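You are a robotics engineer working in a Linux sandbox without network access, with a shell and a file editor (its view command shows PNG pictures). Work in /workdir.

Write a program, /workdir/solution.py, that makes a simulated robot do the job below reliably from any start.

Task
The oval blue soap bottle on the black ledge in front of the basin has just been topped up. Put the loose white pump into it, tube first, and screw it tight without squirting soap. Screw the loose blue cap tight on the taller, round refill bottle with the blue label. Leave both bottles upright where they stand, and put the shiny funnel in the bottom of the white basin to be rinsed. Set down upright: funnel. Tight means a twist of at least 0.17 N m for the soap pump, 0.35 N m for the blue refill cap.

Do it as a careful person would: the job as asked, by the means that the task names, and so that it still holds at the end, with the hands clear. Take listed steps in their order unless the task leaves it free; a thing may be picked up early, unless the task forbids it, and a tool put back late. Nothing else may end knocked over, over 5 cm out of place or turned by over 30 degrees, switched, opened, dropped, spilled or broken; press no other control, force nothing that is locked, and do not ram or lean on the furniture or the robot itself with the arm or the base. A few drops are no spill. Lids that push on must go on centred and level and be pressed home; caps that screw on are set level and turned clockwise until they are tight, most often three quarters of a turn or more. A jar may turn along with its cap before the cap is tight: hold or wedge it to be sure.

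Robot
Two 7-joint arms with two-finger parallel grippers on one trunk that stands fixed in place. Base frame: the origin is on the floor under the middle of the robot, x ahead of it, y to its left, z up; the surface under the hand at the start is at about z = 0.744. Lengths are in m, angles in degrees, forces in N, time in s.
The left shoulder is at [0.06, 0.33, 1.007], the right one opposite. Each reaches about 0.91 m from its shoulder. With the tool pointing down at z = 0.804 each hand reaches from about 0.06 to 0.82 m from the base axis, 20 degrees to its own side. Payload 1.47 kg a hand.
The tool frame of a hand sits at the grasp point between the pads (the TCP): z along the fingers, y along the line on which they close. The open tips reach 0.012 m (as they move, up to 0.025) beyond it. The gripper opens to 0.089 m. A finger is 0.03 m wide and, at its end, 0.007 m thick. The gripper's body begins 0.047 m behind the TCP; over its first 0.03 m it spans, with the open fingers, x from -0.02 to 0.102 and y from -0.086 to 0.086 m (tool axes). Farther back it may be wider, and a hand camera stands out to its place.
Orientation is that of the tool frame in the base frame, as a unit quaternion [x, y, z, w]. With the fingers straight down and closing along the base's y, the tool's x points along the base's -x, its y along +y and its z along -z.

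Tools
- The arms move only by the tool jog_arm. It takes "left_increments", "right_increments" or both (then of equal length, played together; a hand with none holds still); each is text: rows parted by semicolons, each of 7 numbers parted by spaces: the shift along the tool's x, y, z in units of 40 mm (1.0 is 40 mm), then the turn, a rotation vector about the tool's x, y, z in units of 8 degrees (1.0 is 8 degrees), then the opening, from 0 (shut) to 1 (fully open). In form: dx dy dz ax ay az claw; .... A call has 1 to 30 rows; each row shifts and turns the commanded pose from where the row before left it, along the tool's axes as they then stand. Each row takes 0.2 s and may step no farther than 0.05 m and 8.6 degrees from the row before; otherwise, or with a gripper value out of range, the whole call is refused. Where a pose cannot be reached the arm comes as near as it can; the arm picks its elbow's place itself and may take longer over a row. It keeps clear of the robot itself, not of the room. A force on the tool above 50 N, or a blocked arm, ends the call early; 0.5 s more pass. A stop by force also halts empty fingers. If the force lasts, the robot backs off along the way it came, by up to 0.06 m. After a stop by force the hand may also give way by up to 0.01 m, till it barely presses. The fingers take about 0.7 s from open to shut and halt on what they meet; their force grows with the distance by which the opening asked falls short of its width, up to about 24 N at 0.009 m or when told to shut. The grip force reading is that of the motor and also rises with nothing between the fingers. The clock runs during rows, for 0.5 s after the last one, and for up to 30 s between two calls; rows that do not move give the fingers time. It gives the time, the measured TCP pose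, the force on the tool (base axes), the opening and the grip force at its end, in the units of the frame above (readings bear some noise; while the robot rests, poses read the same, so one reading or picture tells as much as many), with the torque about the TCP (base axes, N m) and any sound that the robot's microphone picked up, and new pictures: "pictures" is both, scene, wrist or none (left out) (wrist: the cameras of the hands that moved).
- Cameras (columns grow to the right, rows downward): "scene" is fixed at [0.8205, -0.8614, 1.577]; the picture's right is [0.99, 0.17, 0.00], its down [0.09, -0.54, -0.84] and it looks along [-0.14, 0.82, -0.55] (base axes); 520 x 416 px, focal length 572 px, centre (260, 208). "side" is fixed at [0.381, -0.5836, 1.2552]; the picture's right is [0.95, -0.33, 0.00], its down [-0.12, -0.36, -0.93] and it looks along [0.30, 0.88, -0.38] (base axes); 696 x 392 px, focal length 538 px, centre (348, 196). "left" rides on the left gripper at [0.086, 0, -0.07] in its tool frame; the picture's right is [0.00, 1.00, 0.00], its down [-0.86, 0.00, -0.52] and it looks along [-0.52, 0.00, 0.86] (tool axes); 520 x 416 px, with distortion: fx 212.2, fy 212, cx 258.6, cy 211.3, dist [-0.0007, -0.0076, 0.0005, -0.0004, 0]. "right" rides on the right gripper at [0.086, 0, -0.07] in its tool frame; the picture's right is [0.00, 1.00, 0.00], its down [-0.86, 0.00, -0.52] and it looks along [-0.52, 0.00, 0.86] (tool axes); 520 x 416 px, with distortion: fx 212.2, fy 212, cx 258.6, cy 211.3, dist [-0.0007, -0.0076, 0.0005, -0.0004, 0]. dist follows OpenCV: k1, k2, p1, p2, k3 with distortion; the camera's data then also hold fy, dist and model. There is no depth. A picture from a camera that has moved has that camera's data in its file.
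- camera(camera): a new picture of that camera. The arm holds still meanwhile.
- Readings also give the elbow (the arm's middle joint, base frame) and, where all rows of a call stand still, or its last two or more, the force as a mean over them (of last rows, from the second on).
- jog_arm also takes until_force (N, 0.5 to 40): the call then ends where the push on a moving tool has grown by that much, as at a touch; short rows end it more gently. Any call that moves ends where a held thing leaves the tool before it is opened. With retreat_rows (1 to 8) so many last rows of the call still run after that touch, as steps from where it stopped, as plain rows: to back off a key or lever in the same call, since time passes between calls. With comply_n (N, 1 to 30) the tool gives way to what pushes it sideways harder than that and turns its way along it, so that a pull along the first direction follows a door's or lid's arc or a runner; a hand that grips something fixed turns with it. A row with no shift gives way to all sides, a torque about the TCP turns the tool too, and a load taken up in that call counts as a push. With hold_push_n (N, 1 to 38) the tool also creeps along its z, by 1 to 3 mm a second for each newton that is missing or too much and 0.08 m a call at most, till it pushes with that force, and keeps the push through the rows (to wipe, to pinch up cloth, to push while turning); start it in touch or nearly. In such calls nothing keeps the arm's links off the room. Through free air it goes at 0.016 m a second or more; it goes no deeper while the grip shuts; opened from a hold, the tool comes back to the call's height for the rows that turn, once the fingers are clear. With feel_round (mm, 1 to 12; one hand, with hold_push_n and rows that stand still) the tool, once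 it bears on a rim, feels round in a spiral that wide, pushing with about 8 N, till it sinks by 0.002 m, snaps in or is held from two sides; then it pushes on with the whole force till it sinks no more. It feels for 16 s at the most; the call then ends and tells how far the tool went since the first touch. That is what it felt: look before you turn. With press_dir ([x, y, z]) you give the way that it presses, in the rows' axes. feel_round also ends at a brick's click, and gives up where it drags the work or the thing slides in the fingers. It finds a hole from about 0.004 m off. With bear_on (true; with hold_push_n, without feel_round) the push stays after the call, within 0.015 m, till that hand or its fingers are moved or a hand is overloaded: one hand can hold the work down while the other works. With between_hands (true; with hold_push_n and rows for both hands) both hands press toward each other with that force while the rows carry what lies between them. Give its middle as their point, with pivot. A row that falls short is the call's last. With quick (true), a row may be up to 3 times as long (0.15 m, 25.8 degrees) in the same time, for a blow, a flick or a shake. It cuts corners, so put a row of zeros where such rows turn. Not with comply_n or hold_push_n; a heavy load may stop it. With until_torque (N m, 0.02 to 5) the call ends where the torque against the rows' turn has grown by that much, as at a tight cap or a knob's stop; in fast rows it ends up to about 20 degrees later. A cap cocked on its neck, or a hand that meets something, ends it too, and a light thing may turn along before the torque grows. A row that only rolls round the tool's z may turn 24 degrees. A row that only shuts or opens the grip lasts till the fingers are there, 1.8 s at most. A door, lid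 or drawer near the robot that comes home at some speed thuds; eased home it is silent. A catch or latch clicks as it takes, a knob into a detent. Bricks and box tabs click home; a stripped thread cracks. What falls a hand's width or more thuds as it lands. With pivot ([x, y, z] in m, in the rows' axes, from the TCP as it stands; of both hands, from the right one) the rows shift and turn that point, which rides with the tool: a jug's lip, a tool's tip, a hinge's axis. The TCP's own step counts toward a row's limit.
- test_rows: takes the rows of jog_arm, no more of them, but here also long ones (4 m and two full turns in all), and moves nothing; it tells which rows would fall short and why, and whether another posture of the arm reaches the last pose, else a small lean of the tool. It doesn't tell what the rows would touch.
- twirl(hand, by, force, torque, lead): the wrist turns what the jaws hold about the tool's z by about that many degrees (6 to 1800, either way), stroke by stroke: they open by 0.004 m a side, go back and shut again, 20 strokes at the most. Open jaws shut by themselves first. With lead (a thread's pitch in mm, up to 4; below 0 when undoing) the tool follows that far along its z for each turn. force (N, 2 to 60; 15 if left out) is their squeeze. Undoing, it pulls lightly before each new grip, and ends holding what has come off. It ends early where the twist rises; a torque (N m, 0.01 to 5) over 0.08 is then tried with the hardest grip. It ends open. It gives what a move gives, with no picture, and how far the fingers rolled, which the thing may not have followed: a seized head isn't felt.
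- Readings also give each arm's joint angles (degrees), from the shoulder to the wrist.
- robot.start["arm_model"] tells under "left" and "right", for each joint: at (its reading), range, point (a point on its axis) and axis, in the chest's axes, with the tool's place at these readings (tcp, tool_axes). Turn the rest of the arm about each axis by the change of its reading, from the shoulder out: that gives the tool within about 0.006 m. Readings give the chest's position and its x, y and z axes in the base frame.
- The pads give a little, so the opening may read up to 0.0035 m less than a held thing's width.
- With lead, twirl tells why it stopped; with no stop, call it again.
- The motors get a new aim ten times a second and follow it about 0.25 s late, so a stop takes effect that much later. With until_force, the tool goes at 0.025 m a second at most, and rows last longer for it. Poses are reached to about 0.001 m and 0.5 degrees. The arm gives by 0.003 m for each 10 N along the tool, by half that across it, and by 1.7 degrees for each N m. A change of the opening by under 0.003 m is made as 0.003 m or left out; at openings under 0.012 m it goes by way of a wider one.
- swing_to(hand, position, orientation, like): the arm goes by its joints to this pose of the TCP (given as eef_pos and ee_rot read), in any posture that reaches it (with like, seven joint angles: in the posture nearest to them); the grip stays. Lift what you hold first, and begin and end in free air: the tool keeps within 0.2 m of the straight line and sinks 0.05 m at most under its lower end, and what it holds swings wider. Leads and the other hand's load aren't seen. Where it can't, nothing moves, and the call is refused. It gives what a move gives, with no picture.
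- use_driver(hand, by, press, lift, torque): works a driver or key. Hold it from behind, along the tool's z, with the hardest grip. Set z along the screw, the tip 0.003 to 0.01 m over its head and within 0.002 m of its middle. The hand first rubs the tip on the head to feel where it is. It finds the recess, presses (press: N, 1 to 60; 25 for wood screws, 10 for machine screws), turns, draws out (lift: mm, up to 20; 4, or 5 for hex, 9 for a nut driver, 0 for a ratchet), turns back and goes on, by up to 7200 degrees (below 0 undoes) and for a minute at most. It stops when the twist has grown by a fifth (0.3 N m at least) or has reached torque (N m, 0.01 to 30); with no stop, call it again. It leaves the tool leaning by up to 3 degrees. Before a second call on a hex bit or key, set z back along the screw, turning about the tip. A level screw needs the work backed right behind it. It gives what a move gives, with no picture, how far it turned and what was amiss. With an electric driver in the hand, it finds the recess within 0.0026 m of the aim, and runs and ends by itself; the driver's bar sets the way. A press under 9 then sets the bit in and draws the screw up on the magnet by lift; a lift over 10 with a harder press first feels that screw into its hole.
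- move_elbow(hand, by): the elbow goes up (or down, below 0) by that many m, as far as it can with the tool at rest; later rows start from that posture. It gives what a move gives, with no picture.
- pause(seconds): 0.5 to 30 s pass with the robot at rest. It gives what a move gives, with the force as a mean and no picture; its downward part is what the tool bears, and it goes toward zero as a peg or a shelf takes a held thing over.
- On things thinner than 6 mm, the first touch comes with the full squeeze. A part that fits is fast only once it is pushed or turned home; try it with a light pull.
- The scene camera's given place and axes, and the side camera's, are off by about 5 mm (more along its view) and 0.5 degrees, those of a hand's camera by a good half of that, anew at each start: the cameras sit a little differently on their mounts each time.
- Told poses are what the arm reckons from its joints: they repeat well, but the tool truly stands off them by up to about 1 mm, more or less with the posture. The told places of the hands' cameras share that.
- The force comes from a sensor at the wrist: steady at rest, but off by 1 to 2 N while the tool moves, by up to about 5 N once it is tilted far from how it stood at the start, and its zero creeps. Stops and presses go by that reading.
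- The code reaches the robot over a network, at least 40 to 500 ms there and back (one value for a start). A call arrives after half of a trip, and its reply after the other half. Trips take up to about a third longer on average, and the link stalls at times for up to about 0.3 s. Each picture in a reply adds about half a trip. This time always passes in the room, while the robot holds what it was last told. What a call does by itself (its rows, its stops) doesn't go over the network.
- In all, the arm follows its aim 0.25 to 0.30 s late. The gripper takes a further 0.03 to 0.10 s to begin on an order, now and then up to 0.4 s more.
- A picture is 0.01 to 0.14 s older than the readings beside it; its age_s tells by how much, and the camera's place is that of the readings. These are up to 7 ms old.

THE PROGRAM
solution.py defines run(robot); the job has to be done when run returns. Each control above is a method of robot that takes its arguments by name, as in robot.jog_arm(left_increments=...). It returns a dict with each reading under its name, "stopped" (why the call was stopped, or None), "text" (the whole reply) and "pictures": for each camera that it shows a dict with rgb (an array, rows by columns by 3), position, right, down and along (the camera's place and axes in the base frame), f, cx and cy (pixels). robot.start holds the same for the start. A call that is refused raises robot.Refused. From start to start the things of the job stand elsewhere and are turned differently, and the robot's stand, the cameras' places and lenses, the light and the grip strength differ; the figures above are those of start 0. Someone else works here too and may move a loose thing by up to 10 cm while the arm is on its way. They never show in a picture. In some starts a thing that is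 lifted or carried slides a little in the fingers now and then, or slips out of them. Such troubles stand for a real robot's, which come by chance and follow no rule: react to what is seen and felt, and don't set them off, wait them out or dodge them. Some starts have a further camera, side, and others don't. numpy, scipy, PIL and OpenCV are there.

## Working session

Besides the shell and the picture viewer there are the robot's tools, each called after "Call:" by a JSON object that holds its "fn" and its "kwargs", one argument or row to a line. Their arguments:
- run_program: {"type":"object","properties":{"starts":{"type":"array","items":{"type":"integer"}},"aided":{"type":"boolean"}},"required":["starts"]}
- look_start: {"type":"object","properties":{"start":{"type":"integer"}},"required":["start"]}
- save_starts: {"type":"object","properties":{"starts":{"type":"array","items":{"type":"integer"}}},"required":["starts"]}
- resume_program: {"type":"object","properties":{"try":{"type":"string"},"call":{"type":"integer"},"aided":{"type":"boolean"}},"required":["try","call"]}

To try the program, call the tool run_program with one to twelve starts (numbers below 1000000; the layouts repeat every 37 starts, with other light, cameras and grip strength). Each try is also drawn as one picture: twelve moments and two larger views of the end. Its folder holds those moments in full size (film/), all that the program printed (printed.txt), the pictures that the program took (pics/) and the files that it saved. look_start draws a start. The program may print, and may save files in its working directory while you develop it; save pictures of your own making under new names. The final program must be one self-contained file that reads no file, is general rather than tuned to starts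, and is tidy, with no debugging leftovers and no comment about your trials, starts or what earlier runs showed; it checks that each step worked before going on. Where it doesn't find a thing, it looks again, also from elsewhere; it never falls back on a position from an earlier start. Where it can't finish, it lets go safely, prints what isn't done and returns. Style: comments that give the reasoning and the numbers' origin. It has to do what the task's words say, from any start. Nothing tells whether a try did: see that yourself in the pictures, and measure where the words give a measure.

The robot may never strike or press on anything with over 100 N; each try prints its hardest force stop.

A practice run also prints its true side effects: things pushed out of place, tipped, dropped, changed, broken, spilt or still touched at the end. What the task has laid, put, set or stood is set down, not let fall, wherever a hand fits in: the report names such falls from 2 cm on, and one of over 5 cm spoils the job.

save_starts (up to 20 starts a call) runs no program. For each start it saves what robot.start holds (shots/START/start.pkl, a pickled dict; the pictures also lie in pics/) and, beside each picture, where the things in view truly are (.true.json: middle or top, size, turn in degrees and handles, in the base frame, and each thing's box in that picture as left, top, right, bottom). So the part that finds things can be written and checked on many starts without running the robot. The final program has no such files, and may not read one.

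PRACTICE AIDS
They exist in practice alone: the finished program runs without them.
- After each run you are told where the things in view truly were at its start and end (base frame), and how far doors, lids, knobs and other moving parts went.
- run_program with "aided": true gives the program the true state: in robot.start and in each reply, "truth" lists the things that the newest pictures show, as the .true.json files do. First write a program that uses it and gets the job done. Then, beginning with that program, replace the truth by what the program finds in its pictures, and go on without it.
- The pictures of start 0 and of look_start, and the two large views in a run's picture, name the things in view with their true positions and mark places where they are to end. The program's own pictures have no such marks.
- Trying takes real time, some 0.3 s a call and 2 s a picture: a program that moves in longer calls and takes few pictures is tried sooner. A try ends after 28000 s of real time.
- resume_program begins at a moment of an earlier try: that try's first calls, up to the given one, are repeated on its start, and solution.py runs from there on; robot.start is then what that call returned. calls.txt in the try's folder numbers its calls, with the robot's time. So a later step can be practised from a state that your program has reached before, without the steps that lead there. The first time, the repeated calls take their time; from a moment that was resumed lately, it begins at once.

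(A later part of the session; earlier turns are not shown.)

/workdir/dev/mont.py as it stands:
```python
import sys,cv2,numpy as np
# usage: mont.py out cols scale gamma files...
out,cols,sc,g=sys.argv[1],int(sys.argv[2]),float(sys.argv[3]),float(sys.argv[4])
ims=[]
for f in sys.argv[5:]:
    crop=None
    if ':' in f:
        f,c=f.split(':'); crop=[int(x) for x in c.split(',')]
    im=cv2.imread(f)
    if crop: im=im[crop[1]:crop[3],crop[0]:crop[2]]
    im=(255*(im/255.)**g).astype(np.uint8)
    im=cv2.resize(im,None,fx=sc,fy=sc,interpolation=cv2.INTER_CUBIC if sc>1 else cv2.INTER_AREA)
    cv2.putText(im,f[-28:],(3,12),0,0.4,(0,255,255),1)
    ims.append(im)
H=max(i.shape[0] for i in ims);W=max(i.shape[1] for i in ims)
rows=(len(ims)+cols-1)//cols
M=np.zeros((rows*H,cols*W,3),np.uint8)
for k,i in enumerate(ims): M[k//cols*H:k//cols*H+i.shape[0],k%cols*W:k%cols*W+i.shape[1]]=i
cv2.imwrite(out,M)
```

Call:
{"fn": "run_program", "kwargs": {
  "starts": [4],
  "aided": true
}}

```text
start 4: the program ran to its end; ended at 34 s after 24 calls; force stops 0; side effects: none; picture: runs/002_start4/film.png
truly, at the start (base frame, m): blue soap bottle middle [0.516, 0.207, 0.805], turned -96.0 degrees; soap refill bottle middle [0.524, -0.01, 0.83], turned 169.0 degrees; funnel middle [0.519, 0.434, 0.783], turned 41.0 degrees; basin top [0.766, 0.22, 0.78], turned -90.0 degrees; blue refill cap middle [0.5, 0.29, 0.753], turned -90.0 degrees; soap pump head middle [0.504, 0.09, 0.755], slid to -0.0 (shut 0.0, open 0.011); soap pump middle [0.538, 0.165, 0.758], turned -19.0 degrees
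truly, at the end (base frame, m): blue soap bottle middle [0.516, 0.207, 0.805], turned -96.0 degrees; soap refill bottle middle [0.524, -0.01, 0.83], turned 169.0 degrees; funnel middle [0.519, 0.434, 0.783], turned 41.0 degrees; basin top [0.766, 0.22, 0.78], turned -90.0 degrees; blue refill cap middle [0.5, 0.29, 0.753], turned -90.0 degrees; soap pump middle [0.538, 0.165, 0.758], turned -19.0 degrees; spare pump head middle [0.522, -0.401, 0.895], slid to -0.0 (shut 0.0, open 0.011); soap pump head middle [0.504, 0.09, 0.755], slid to -0.0 (shut 0.0, open 0.011); spare pump middle [0.53, -0.4, 0.813], turned -82.0 degrees; clear spare bottle middle [0.53, -0.4, 0.805], turned -82.0 degrees; tap knob middle [0.869, 0.216, 1.034], turned to 0.0 degrees (shut 0.0, open 90.0); bar of soap middle [0.645, -0.385, 0.759], turned -80.0 degrees
truly, parts that move: soap pump head slides from 0 (shut) to 11 (open) mm: -0 at the start, -0 to -0 on the way, -0 at the end; spare pump head slides from 0 (shut) to 11 (open) mm: -0 at the start, -0 to -0 on the way, -0 at the end; tap knob turns from 0 (shut) to 90 (open) degrees: 0 at the start, 0 to 0 on the way, 0 at the end
rot: [-0.001, 1.0, 0.001, 0.0]
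right_contact_force: [0.1, 0.0, 0.0]
right_wrist_torque: [0.01, 0.02, 0.01]
right_gripper_width: 0.0887
right_grip_force: 0.0
right_joint angles: [25.4, 8.2, 14.3, 81.8, -2.0, 90.2, -140.5]
right_elbow: [0.1379, -0.279, 1.29]
left joints allow a turn about the tool's z of: [360.0, -60.0]
chest position: [-0.0001, -0.0001, 1.007]
chest axes: [[1.0, 0.0, 0.0], [0.0, 1.0, 0.0], [0.0, 0.0, 1.0]]
dict_keys(['stopped', 'text', 'taken', 'truth', 'pictures']) taken
right t 4.4 to [ 0.4  -0.25  1.1 ] err [-0.3 -0.3  0.5] 0.20 [14.9, -24.8, -1.4, 119.0, -0.5, 85.7, -166.4] [-0.012, -0.351, 1.2952] [-0.3, -0.3, 0.4] 0.0887
left t 6.3 to [0.5  0.29 0.9 ] err [-0.2 -0.1  0.1] 0.11 [-83.1, -10.0, 86.5, 128.9, 12.7, 52.5, 175.5] [0.106, 0.2761, 1.2962] [-0.4, 0.1, -0.2] 0.0887
left t 7.9 to [0.5  0.29 0.96] err [ 0.   0.5 -0.5] 0.28 [-77.0, -22.9, 74.7, 122.6, 24.4, 65.6, 165.9] [0.0871, 0.2201, 1.2823] [0.4, -0.4, -0.2] 0.0887
left t 9.4 to [0.52  0.207 0.92 ] err [-0.8 -0.7 -0.2] 0.32 [-87.7, -35.2, 91.6, 117.6, 38.5, 67.1, 166.8] [0.106, 0.158, 1.2459] [0.2, -0.2, -0.1] 0.0887
left t 11.3 to [0.52 0.12 0.92] err [ 0.7 -0.6  0.3] 0.11 [-85.9, -44.9, 93.4, 109.8, 47.1, 73.7, 172.0] [0.097, 0.1181, 1.2118] [0.2, -0.7, 0.2] 0.0887
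left t 13.1 to [0.52 0.11 0.86] err [ 0.2  0.1 -0.1] 0.04 [-109.7, -51.8, 111.4, 91.3, 47.7, 92.4, 173.3] [0.187, 0.1178, 1.1729] [-0.1, 0.5, -0.1] 0.0267
left t 15.2 to [0.52 0.11 0.98] err [-1.   1.3  0.2] 0.26 [-85.0, -48.3, 85.0, 103.0, 48.5, 85.1, 172.0] [0.093, 0.1111, 1.205] [0.0, 0.2, -0.1] 0.0884
left t 18.0 to [ 0.52 -0.01  0.97] err [0.3 9.4 0.2] 0.41 [-98.7, -89.6, 57.8, 86.0, 91.6, 122.2, 175.3] [0.1481, 0.047, 1.0372] [-0.1, 0.2, -0.1] 0.0887
left t 22.8 to [0.52 0.38 0.97] err [-0.3 -1.5 -1.3] 0.32 [-122.3, -88.2, 59.8, 111.0, 76.5, 117.4, 122.7] [0.255, 0.1081, 1.0431] [-0.3, 0.0, 0.0] 0.0884
left t 24.6 to [0.52 0.4  0.88] err [0.  0.3 0.1] 0.34 [-120.7, -95.7, 69.0, 118.5, 84.9, 111.1, 121.2] [0.252, 0.1031, 0.997] [-0.3, 0.0, 0.1] 0.0887
left t 27.8 to [0.52 0.3  1.  ] err [-0.4 -0.3 -0.3] 0.40 [-115.1, -87.2, 55.7, 107.6, 75.3, 121.2, 132.1] [0.2229, 0.0849, 1.0508] [-0.2, 0.0, -0.1] 0.0887
left t 30.2 to [0.72 0.25 0.97] err [ 0.3  0.8 -1. ] 0.41 [-146.1, -77.1, 71.3, 48.7, 92.4, 112.7, 163.8] [0.3218, 0.214, 1.0889] [-0.1, 0.0, -0.1] 0.0887
left t 33.5 to [0.45 0.25 1.  ] err [-0.5  0.9 -0.8] 0.50 [-102.0, -92.2, 50.7, 119.5, 70.6, 124.6, 132.9] [0.161, 0.0511, 1.0291] [0.5, -0.1, 0.2] 0.0884
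```

```bash
cd /workdir; ls runs/002_start4 runs/002_start4/pics; head -60 runs/002_start4/printed.txt | cut -c1-250; cat runs/002_start4/calls.txt | cut -c1-150 | head -10; python3 dev/mont.py /tmp/a.png 2 1.8 0.8 $(ls runs/002_start4/pics/*left.png | tail -7 | head -4); python3 dev/mont.py /tmp/b.png 2 1.6 0.8 $(ls runs/002_start4/pics/*left.png | tail -3)  $(ls runs/002_start4/pics/*side.png | tail -1)
```

```text
runs/002_start4:
calls.txt
film
film.png
log.pkl
pics
printed.txt
solution.py

runs/002_start4/pics:
000_left.json
000_left.png
000_right.json
000_right.png
000_scene.json
000_scene.png
000_side.json
000_side.png
002_left.json
002_left.png
006_left.json
006_left.png
009_left.json
009_left.png
011_left.json
011_left.png
014_left.json
014_left.png
018_left.json
018_left.png
022_left.json
022_left.png
026_left.json
026_left.png
028_scene.json
028_scene.png
029_side.json
029_side.png
[{'name': 'blue soap bottle', 'centre': [0.516, 0.207, 0.805], 'size': [0.082, 0.058, 0.122], 'yaw': -96.0, 'tilt': 0, 'foot_top_z': [0.744, 0.866]}, {'name': 'soap refill bottle', 'centre': [0.524, -0.01, 0.83], 'size': [0.068, 0.068, 0.172], 'yaw':
left t 1.5 to [0.4 0.3 1. ] err [ 0.3 -0.2 -0.2] 0.11 [-43.9, -35.5, 39.8, 135.4, 22.7, 74.7, 163.9] [-0.0159, 0.2101, 1.269] [-0.4, 0.2, -0.1] 0.0887
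t: 1.5
left_eef_pos: [0.4003, 0.2998, 0.9998]
left_ee_rot: [0.0, 1.0, 0.0, -0.001]
left_contact_force: [-0.4, 0.2, -0.1]
left_wrist_torque: [-0.03, -0.05, 0.0]
left_gripper_width: 0.0887
left_grip_force: 0.1
left_joint angles: [-43.9, -35.5, 39.8, 135.4, 22.7, 74.7, 163.9]
left_elbow: [-0.0159, 0.2101, 1.269]
right_eef_pos: [0.4621, -0.0144, 1.122]
right_ee_rot: [-0.001, 1.0, 0.001, 0.0]
right_contact_force: [0.1, 0.0, 0.0]
right_wrist_torque: [0.01, 0.02, 0.01]
right_gripper_width: 0.0887
right_grip_force: 0.0
right_joint angles: [25.4, 8.2, 14.3, 81.8, -2.0, 90.2, -140.5]
right_elbow: [0.1379, -0.279, 1.29]
left joints allow a turn about the tool's z of: [360.0, -60.0]
chest position: [-0.0001, -0.0001, 1.007]
chest axes: [[1.0, 0.0, 0.0], [0.0, 1.0, 0.0], [0.0, 0.0, 1.0]]
dict_keys(['stopped', 'text', 'taken', 'truth', 'pictures']) taken
right t 4.4 to [ 0.4  -0.25  1.1 ] err [-0.3 -0.3  0.5] 0.20 [14.9, -24.8, -1.4, 119.0, -0.5, 85.7, -166.4] [-0.012, -0.351, 1.2952] [-0.3, -0.3, 0.4] 0.0887
left t 6.3 to [0.5  0.29 0.9 ] err [-0.2 -0.1  0.1] 0.11 [-83.1, -10.0, 86.5, 128.9, 12.7, 52.5, 175.5] [0.106, 0.2761, 1.2962] [-0.4, 0.1, -0.2] 0.0887
left t 7.9 to [0.5  0.29 0.96] err [ 0.   0.5 -0.5] 0.28 [-77.0, -22.9, 74.7, 122.6, 24.4, 65.6, 165.9] [0.0871, 0.2201, 1.2823] [0.4, -0.4, -0.2] 0.0887
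left t 9.4 to [0.52  0.207 0.92 ] err [-0.8 -0.7 -0.2] 0.32 [-87.7, -35.2, 91.6, 117.6, 38.5, 67.1, 166.8] [0.106, 0.158, 1.2459] [0.2, -0.2, -0.1] 0.0887
left t 11.3 to [0.52 0.12 0.92] err [ 0.7 -0.6  0.3] 0.11 [-85.9, -44.9, 93.4, 109.8, 47.1, 73.7, 172.0] [0.097, 0.1181, 1.2118] [0.2, -0.7, 0.2] 0.0887
left t 13.1 to [0.52 0.11 0.86] err [ 0.2  0.1 -0.1] 0.04 [-109.7, -51.8, 111.4, 91.3, 47.7, 92.4, 173.3] [0.187, 0.1178, 1.1729] [-0.1, 0.5, -0.1] 0.0267
left t 15.2 to [0.52 0.11 0.98] err [-1.   1.3  0.2] 0.26 [-85.0, -48.3, 85.0, 103.0, 48.5, 85.1, 172.0] [0.093, 0.1111, 1.205] [0.0, 0.2, -0.1] 0.0884
left t 18.0 to [ 0.52 -0.01  0.97] err [0.3 9.4 0.2] 0.41 [-98.7, -89.6, 57.8, 86.0, 91.6, 122.2, 175.3] [0.1481, 0.047, 1.0372] [-0.1, 0.2, -0.1] 0.0887
left t 22.8 to [0.52 0.38 0.97] err [-0.3 -1.5 -1.3] 0.32 [-122.3, -88.2, 59.8, 111.0, 76.5, 117.4, 122.7] [0.255, 0.1081, 1.0431] [-0.3, 0.0, 0.0] 0.0884
left t 24.6 to [0.52 0.4  0.88] err [0.  0.3 0.1] 0.34 [-120.7, -95.7, 69.0, 118.5, 84.9, 111.1, 121.2] [0.252, 0.1031, 0.997] [-0.3, 0.0, 0.1] 0.0887
left t 27.8 to [0.52 0.3  1.  ] err [-0.4 -0.3 -0.3] 0.40 [-115.1, -87.2, 55.7, 107.6, 75.3, 121.2, 132.1] [0.2229, 0.0849, 1.0508] [-0.2, 0.0, -0.1] 0.0887
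left t 30.2 to [0.72 0.25 0.97] err [ 0.3  0.8 -1. ] 0.41 [-146.1, -77.1, 71.3, 48.7, 92.4, 112.7, 163.8] [0.3218, 0.214, 1.0889] [-0.1, 0.0, -0.1] 0.0887
left t 33.5 to [0.45 0.25 1.  ] err [-0.5  0.9 -0.8] 0.50 [-102.0, -92.2, 50.7, 119.5, 70.6, 124.6, 132.9] [0.161, 0.0511, 1.0291] [0.5, -0.1, 0.2] 0.0884
1 1.5 s jog_arm
2 1.7 s camera
3 4.4 s jog_arm
4 6.3 s jog_arm
5 6.6 s camera
6 7.9 s jog_arm
7 9.4 s jog_arm
8 9.7 s camera
9 11.3 s jog_arm
10 11.6 s camera
```

View /tmp/a.png

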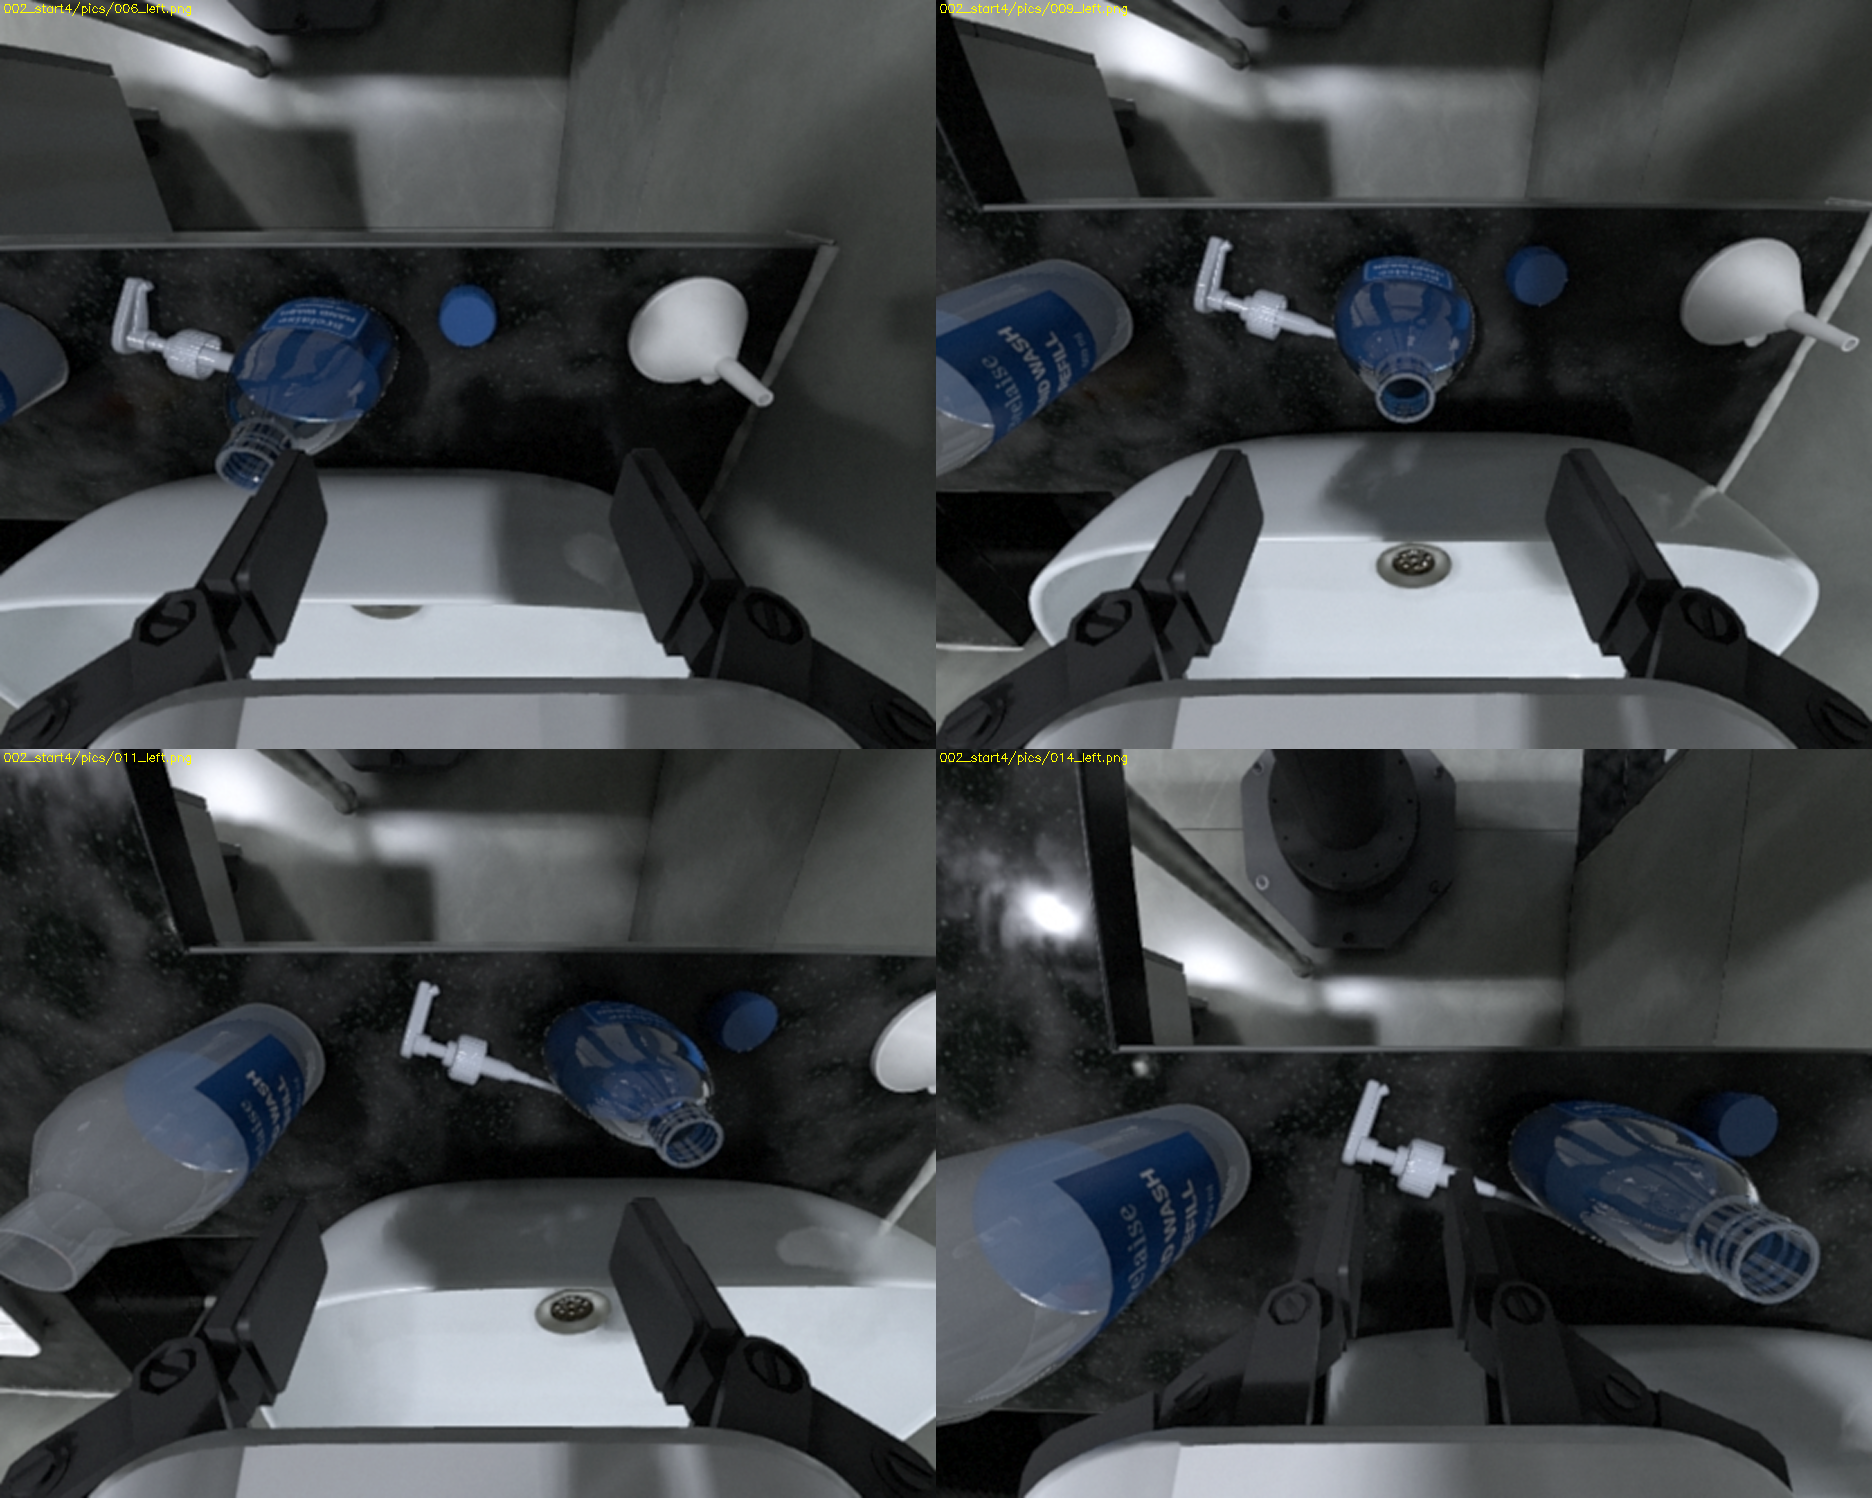

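View /tmp/b.png

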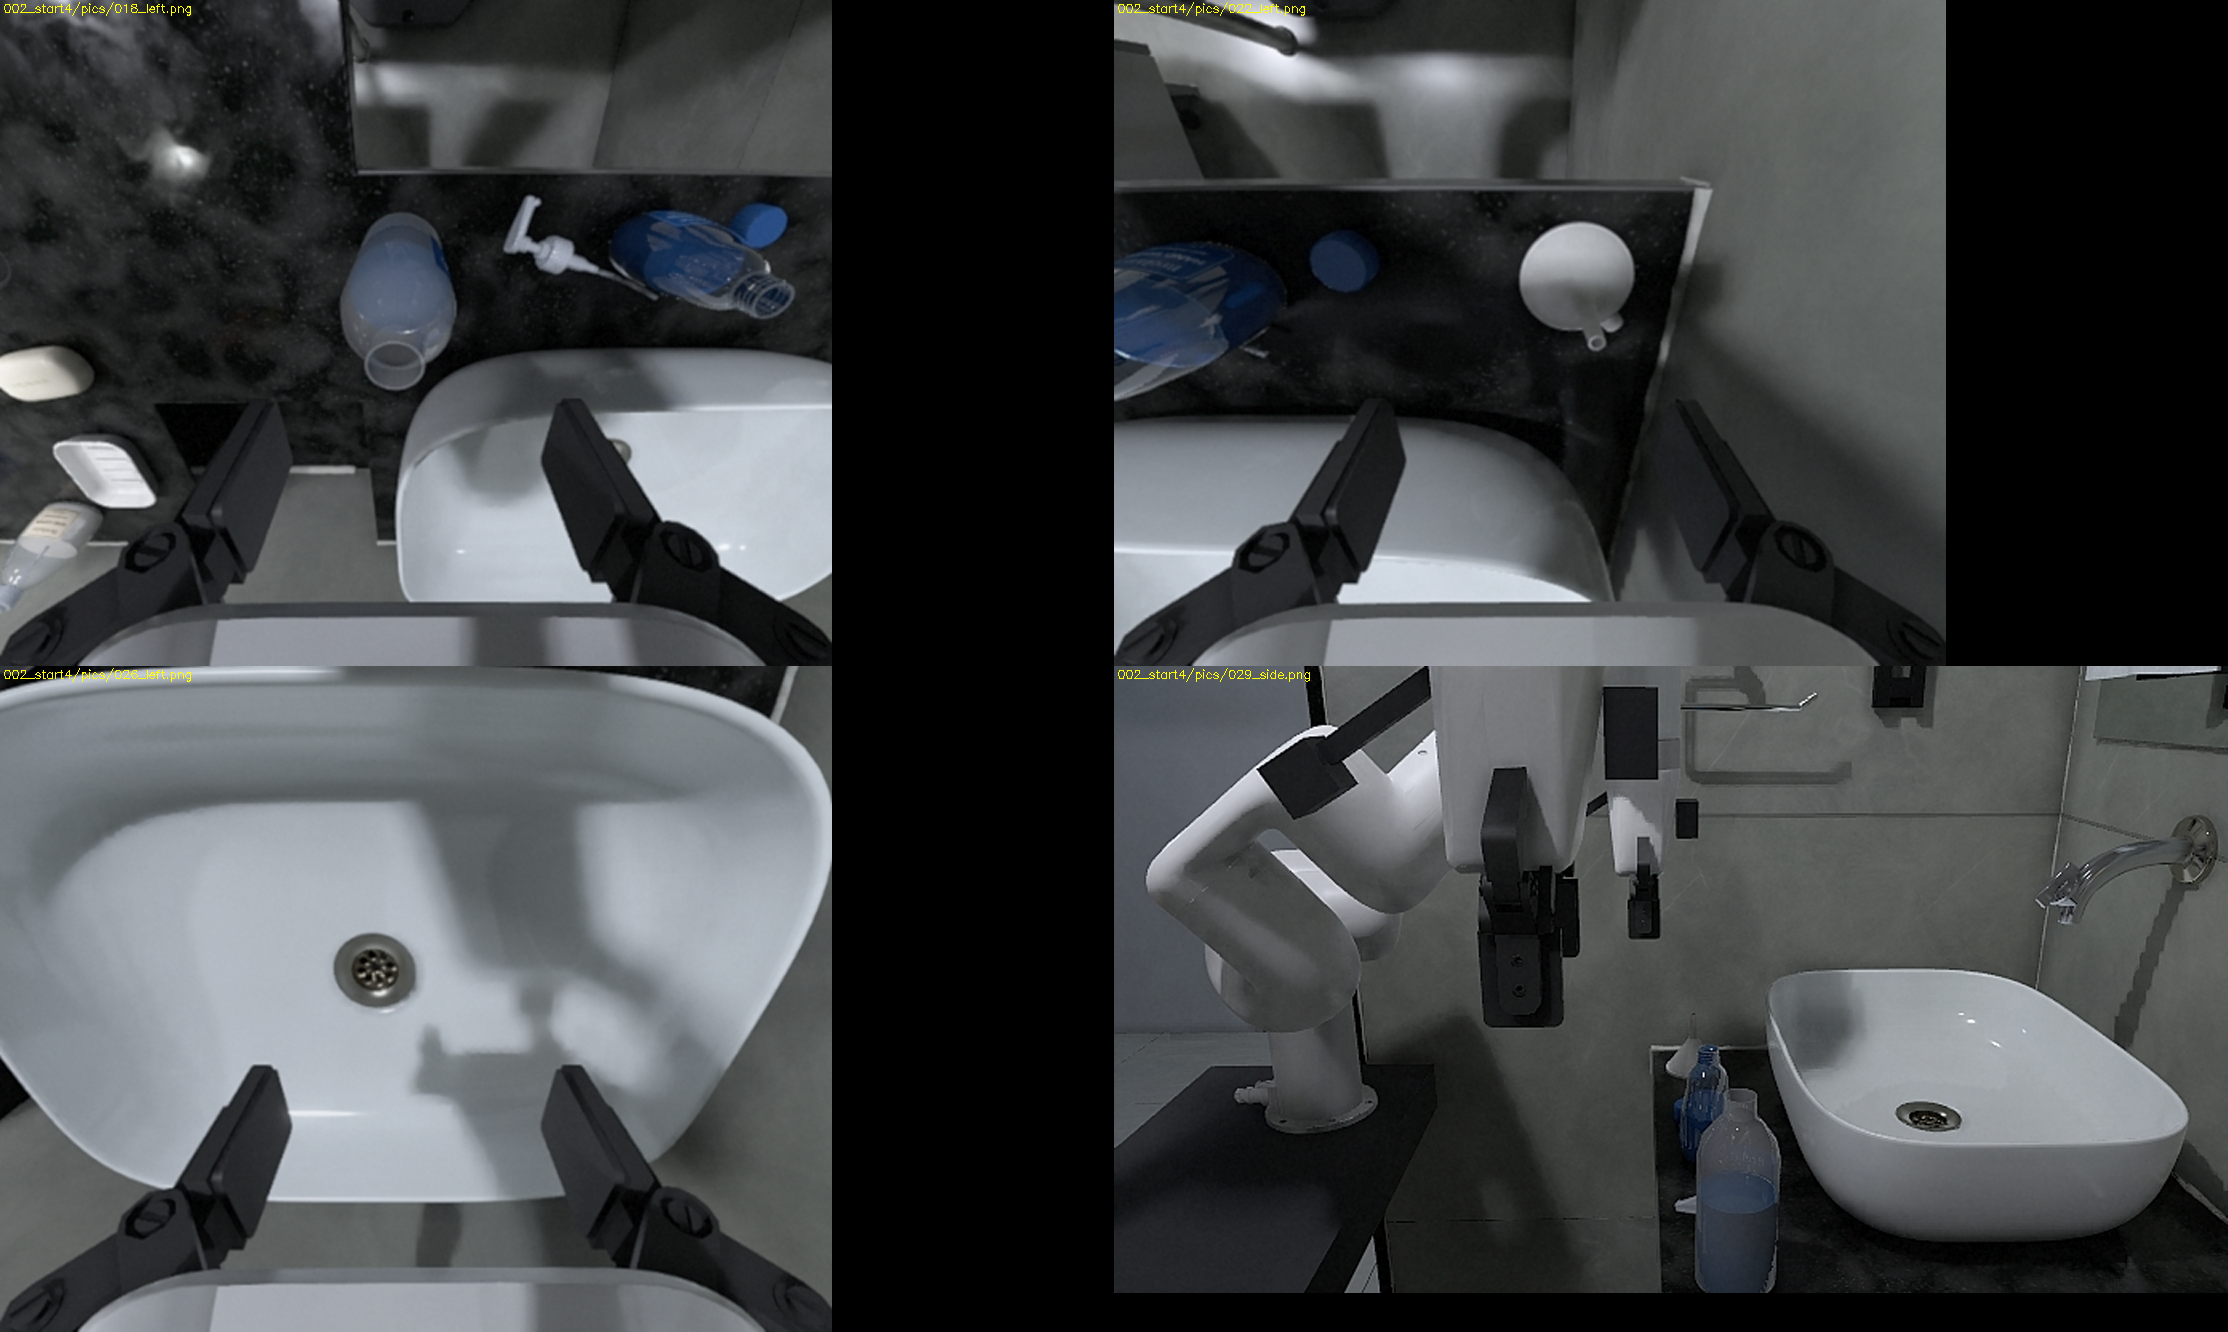

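```bash
cd /workdir; cat > dev/cam.py <<'E'
import numpy as np, json, cv2
def load(png):
    c=json.load(open(png[:-4]+'.json'))
    c={k:(np.array(v,float) if isinstance(v,list) else v) for k,v in c.items()}
    c['rgb']=cv2.imread(png)[:,:,::-1].copy(); return c
def K(c): return np.array([[c['f'],0,c['cx']],[0,c.get('fy',c['f']),c['cy']],[0,0,1.]])
def Rm(c): return np.array([c['right'],c['down'],c['along']])
def proj(c,P):
    P=np.atleast_2d(P); Q=(P-c['position'])@Rm(c).T
    return cv2.projectPoints(Q.astype(float),np.zeros(3),np.zeros(3),K(c),c.get('dist',np.zeros(5)))[0][:,0]
def ray(c,uv):
    x=cv2.undistortPoints(np.array(uv,float).reshape(-1,1,2),K(c),c.get('dist',np.zeros(5)))[:,0]
    d=np.c_[x,np.ones(len(x))]@Rm(c); return d/np.linalg.norm(d,axis=1)[:,None]
def onz(c,uv,z):
    d=ray(c,uv); return c['position']+d*((z-c['position'][2])/d[:,2])[:,None]
def ony(c,uv,y):
    d=ray(c,uv); return c['position']+d*((y-c['position'][1])/d[:,1])[:,None]
def tri(obs):
    A=np.zeros((3,3));b=np.zeros(3)
    for c,uv in obs:
        d=ray(c,uv)[0];M=np.eye(3)-np.outer(d,d);A+=M;b+=M@c['position']
    return np.linalg.solve(A,b)
def ortho(c,z,x0,x1,y0,y1,res=0.0005):
    xs=np.arange(x0,x1,res);ys=np.arange(y0,y1,res)
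    X,Y=np.meshgrid(xs,ys,indexing='ij')
    uv=proj(c,np.c_[X.ravel(),Y.ravel(),np.full(X.size,z)]).astype(np.float32)
    return cv2.remap(c['rgb'],uv[:,0].reshape(X.shape),uv[:,1].reshape(X.shape),cv2.INTER_CUBIC)
def draw(c,curves,sc=2,g=0.8,crop=None):
    im=cv2.resize((255*(c['rgb'][:,:,::-1]/255.)**g).astype(np.uint8),None,fx=sc,fy=sc,interpolation=cv2.INTER_CUBIC)
    for P in curves:
        P=np.atleast_2d(P);P=P[(P-c['position'])@c['along']>0.3*np.linalg.norm(P-c['position'],axis=1)]
        if len(P)==0: continue
        for u in (proj(c,P)+0.5)*sc-0.5:
            cv2.circle(im,(int(round(u[0])),int(round(u[1]))),0 if len(P)>1 else 2,(0,0,255),-1)
    if crop: im=im[int(crop[1]*sc):int(crop[3]*sc),int(crop[0]*sc):int(crop[2]*sc)]
    return im
def tile(ims,cols):
    H=max(i.shape[0] for i in ims);W=max(i.shape[1] for i in ims)
    rows=(len(ims)+cols-1)//cols
    M=np.zeros((rows*H,cols*W,3),np.uint8)
    for k,i in enumerate(ims): M[k//cols*H:k//cols*H+i.shape[0],k%cols*W:k%cols*W+i.shape[1]]=i
    return M
E
cat > /tmp/t.py <<'E'
import sys; sys.path.insert(0,'/workdir/dev')
from cam import *
from scipy.optimize import least_squares
np.set_printoptions(precision=4,suppress=True)
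D='/workdir/runs/002_start4/pics/'
L={n:load(D+'%03d_left.png'%n) for n in (6,9,11,14,18,22,26)}
side=load(D+'029_side.png'); sc=load(D+'028_scene.png')
B=np.array([0.766,0.22,0])
print('corner',onz(L[22],[(1705-1114)/1.6,186/1.6],0.744)-B, onz(L[6],[832/1.8,244/1.8],0.744)-B)
print('counter corner',onz(L[18],[358/1.6,174/1.6],0.744)-B,onz(L[11],[190/1.8,(948-749)/1.8],0.744)-B)
print('wall',onz(L[22],[(1652-1114)/1.6,400/1.6],0.744)-B,onz(L[22],[(1690-1114)/1.6,200/1.6],0.744)-B)
print('drain',tri([(L[26],[375/1.6,(970-666)/1.6]),(L[9],[(1414-936)/1.8,565/1.8]),(side,[(1928-1114)/1.6,(1116-666)/1.6])])-B)
# rim points
obs=[(side,[((x-1114)/1.6,(y-666)/1.6) for x,y in [(1767,990),(1800,972),(1900,969),(2000,977),(2060,1003),(2130,1050),(2186,1105),(2160,1137),(2060,1146),(1900,1144),(1830,1130),(1785,1070)]]),
(L[9],[((x-936)/1.8,y/1.8) for x,y in [(1031,595),(1100,556),(1300,541),(1500,541),(1700,548),(1790,562),(1817,595),(1790,645)]]),
(L[26],[(x/1.6,(y-666)/1.6) for x,y in [(10,695),(100,675),(700,684),(780,720),(828,830),(800,960),(700,1130),(600,1196),(400,1201),(200,1196),(100,1160),(5,1055)]])]
def res(p):
    cx,cy,a,b,n,z=p; r=[]
    for c,uv in obs:
        P=onz(c,uv,z)-B; r+=list(((abs((P[:,0]-cx)/a)**n+abs((P[:,1]-cy)/b)**n)**(1/n)-1)*0.2)
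    return np.array(r)
s=least_squares(res,[0,0,0.18,0.24,4,0.87]);print(s.x,s.fun*1000)
print('tap',ony(side,[[(2040-1114)/1.6,(900-666)/1.6],[(2068-1114)/1.6,(922-666)/1.6],[(2195-1114)/1.6,(850-666)/1.6],[(2060-1114)/1.6,(865-666)/1.6]],0.216)-B)
print('on wall',ony(side,[[(1318-1114)/1.6,(700-666)/1.6],[(1686-1114)/1.6,(700-666)/1.6],[(1815-1114)/1.6,(700-666)/1.6],[(1900-1114)/1.6,(705-666)/1.6],[(2060-1114)/1.6,(815-666)/1.6]],0.51)-B)
print('table',onz(side,[[(1435-1114)/1.6,(1066-666)/1.6]],0.74))
print('gripper',ony(side,[[(x-1114)/1.6,(y-666)/1.6] for x,y in [(1258,770),(1293,818),(1357,783),(1320,735),(1430,670),(1447,865),(1565,872),(1436,690),(1602,690),(1606,688),(1657,688),(1657,778)]],-0.265)-[0.4,-0.25,1.1])
E
python3 /tmp/t.py
```

```text
corner [[-0.3073  0.279   0.744 ]] [[-0.3073  0.2798  0.744 ]]
counter corner [[-0.3044 -0.263   0.744 ]] [[-0.3069 -0.2619  0.744 ]]
wall [[-0.1501  0.2797  0.744 ]] [[-0.2999  0.2724  0.744 ]]
drain [-0.0045 -0.0024  0.7723]
[ 0.0037 -0.0004  0.1755  0.2417  4.1563  0.867 ] [ -1.0007  -6.5223  -9.4377 -12.6991  -5.0344   0.7916  -4.6072  -3.8659
   0.3198   2.414   14.6822  10.4951  -2.1029  -7.8235  -7.7005  -8.2702
  -9.4892  -4.1332  -0.0333   4.4825   1.8706   3.6698   5.4744   4.0054
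  -1.1635   4.6969   9.7349  12.9333   1.3441   3.0516  -1.1488  -1.7951]
tap [[ 0.0872 -0.004   1.0137]
 [ 0.1195 -0.004   0.9904]
 [ 0.2382 -0.004   1.0638]
 [ 0.1027 -0.004   1.0495]]
on wall [[-0.716   0.29    1.2058]
 [-0.2591  0.29    1.2057]
 [-0.0959  0.29    1.2057]
 [ 0.013   0.29    1.1996]
 [ 0.2393  0.29    1.0603]]
table [[0.1696 0.4419 0.74  ]]
gripper [[-0.1054 -0.015   0.0824]
 [-0.0941 -0.015   0.0631]
 [-0.0665 -0.015   0.0771]
 [-0.079  -0.015   0.0959]
 [-0.0332 -0.015   0.1205]
 [-0.0328 -0.015   0.0432]
 [ 0.0165 -0.015   0.0399]
 [-0.0315 -0.015   0.113 ]
 [ 0.034  -0.015   0.113 ]
 [ 0.0356 -0.015   0.1138]
 [ 0.0559 -0.015   0.1138]
 [ 0.0558 -0.015   0.0787]]
```

```bash
cd /workdir; cat >> /tmp/t.py <<'E'
def sd(P,cx,cy,a,b,r):
    q=np.c_[abs(P[:,0]-cx)-a+r,abs(P[:,1]-cy)-b+r]
    return np.linalg.norm(np.maximum(q,0),axis=1)+np.minimum(q.max(1),0)-r
def res(p):
    r=[]
    for c,uv in obs: r+=list(sd(onz(c,uv,p[5])-B,*p[:5]))
    return np.array(r)
s=least_squares(res,[0,0,0.18,0.24,0.1,0.87]);print(s.x,s.fun*1000)
for c,uv in obs: print((onz(c,uv,s.x[5])-B)[:,:2].T)
cx,cy,a,b,r,z=s.x
t=np.linspace(0,2*np.pi,400);P=np.c_[cx+np.sign(np.cos(t))*(a-r)+r*np.cos(t),cy+np.sign(np.sin(t))*(b-r)+r*np.sin(t),t*0+z]+B
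P=np.vstack([np.linspace(P[i],P[i+1],2+int(np.linalg.norm(P[i]-P[i+1])/0.003)) for i in range(399)])
cv2.imwrite('/tmp/a.png',tile([draw(c,[P],1.2) for c in (sc,side,L[9],L[26],L[18],L[22])],3))
E
python3 /tmp/t.py | tail -14
```

```text
[0.0048 0.0008 0.1738 0.2433 0.1104 0.8659] [ -3.0525  -5.5893 -10.8632 -13.135   -3.2238   2.6849  -6.9899  -6.2706
  -1.8742   2.9419  17.5465  11.1156   0.3609  -9.8769  -5.5291  -5.8575
 -12.1086  -4.4916   0.9037   4.4274   1.6526   5.6986   3.8612   3.4285
   0.5414   3.5572   9.6051  14.7078   3.6065   1.2553   1.924   -0.9568]
[[-0.1641 -0.1105  0.0246  0.1438  0.1754  0.1813  0.1635  0.107   0.0179
  -0.1102 -0.1619 -0.1801]
 [ 0.1536  0.2247  0.2332  0.1949  0.0947 -0.0478 -0.1722 -0.2287 -0.2406
  -0.233  -0.2075 -0.0852]]
[[-0.1134 -0.1509 -0.1634 -0.1631 -0.1565 -0.1432 -0.1101 -0.0501]
 [-0.2283 -0.1719 -0.0649  0.0365  0.1417  0.1973  0.2323  0.2485]]
[[-0.1706 -0.1747 -0.1726 -0.1629 -0.1232 -0.0576  0.0846  0.174   0.1822
   0.1759  0.1247  0.0131]
 [-0.13   -0.0898  0.1413  0.1793  0.2238  0.2476  0.2526  0.2005  0.0195
  -0.1616 -0.2292 -0.2415]]
```

View /tmp/a.png

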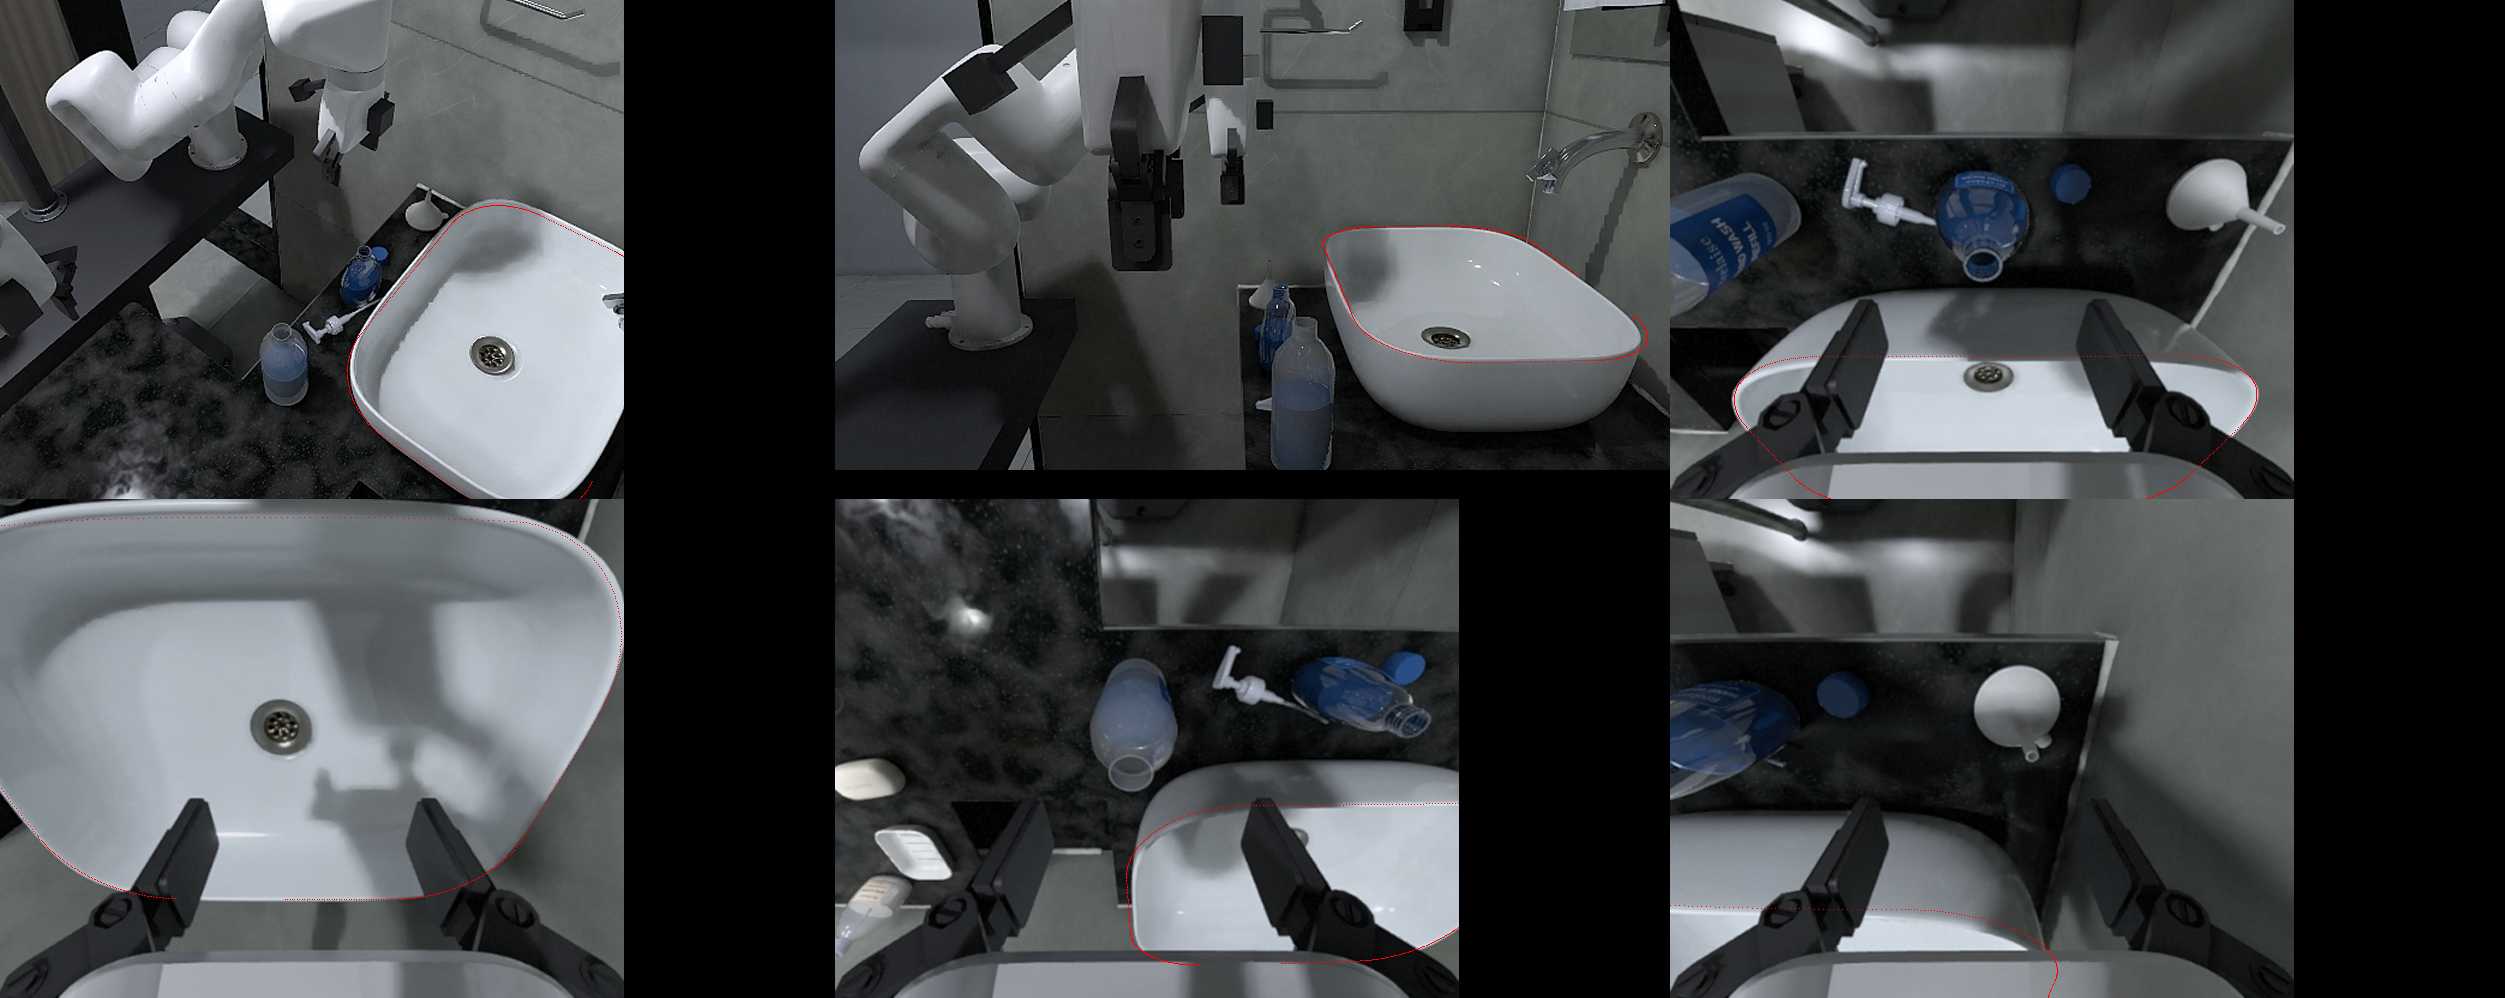

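```bash
cd /workdir; cat > /tmp/t.py <<'E'
import sys; sys.path.insert(0,'/workdir/dev')
from cam import *
D='/workdir/runs/002_start4/pics/'
L={n:load(D+'%03d_left.png'%n) for n in (6,9,11,14,18,22,26)}
u=np.array([0.32,0.95,0]);u/=np.linalg.norm(u);v=np.array([u[1],-u[0],0]);c0=np.array([0.538,0.165,0.758])
res=0.00015
a=np.arange(-0.10,0.08,res);b=np.arange(-0.05,0.025,res)
Bq,A=np.meshgrid(b,a,indexing='ij');P=c0+A[...,None]*u+Bq[...,None]*v
ims=[]
for n in (11,14,18):
    uv=proj(L[n],P.reshape(-1,3)).astype(np.float32)
    im=cv2.remap(L[n]['rgb'][:,:,::-1].copy(),uv[:,0].reshape(A.shape),uv[:,1].reshape(A.shape),cv2.INTER_CUBIC)
    im=(255*(im/255.)**0.7).astype(np.uint8)
    for t in np.arange(-0.10,0.08,0.01):
        x=int((t-a[0])/res);cv2.line(im,(x,0),(x,im.shape[0]),(0,120,0),1);cv2.putText(im,'%d'%round(t*1000),(x+2,12),0,0.45,(0,255,255))
    for t in np.arange(-0.05,0.025,0.01):
        y=int((t-b[0])/res);cv2.line(im,(0,y),(im.shape[1],y),(0,120,0),1);cv2.putText(im,'%d'%round(t*1000),(2,y-2),0,0.45,(0,255,255))
    ims.append(im)
cv2.imwrite('/tmp/a.png',tile(ims,1))
E
python3 /tmp/t.py
```

```text
(no output)
```

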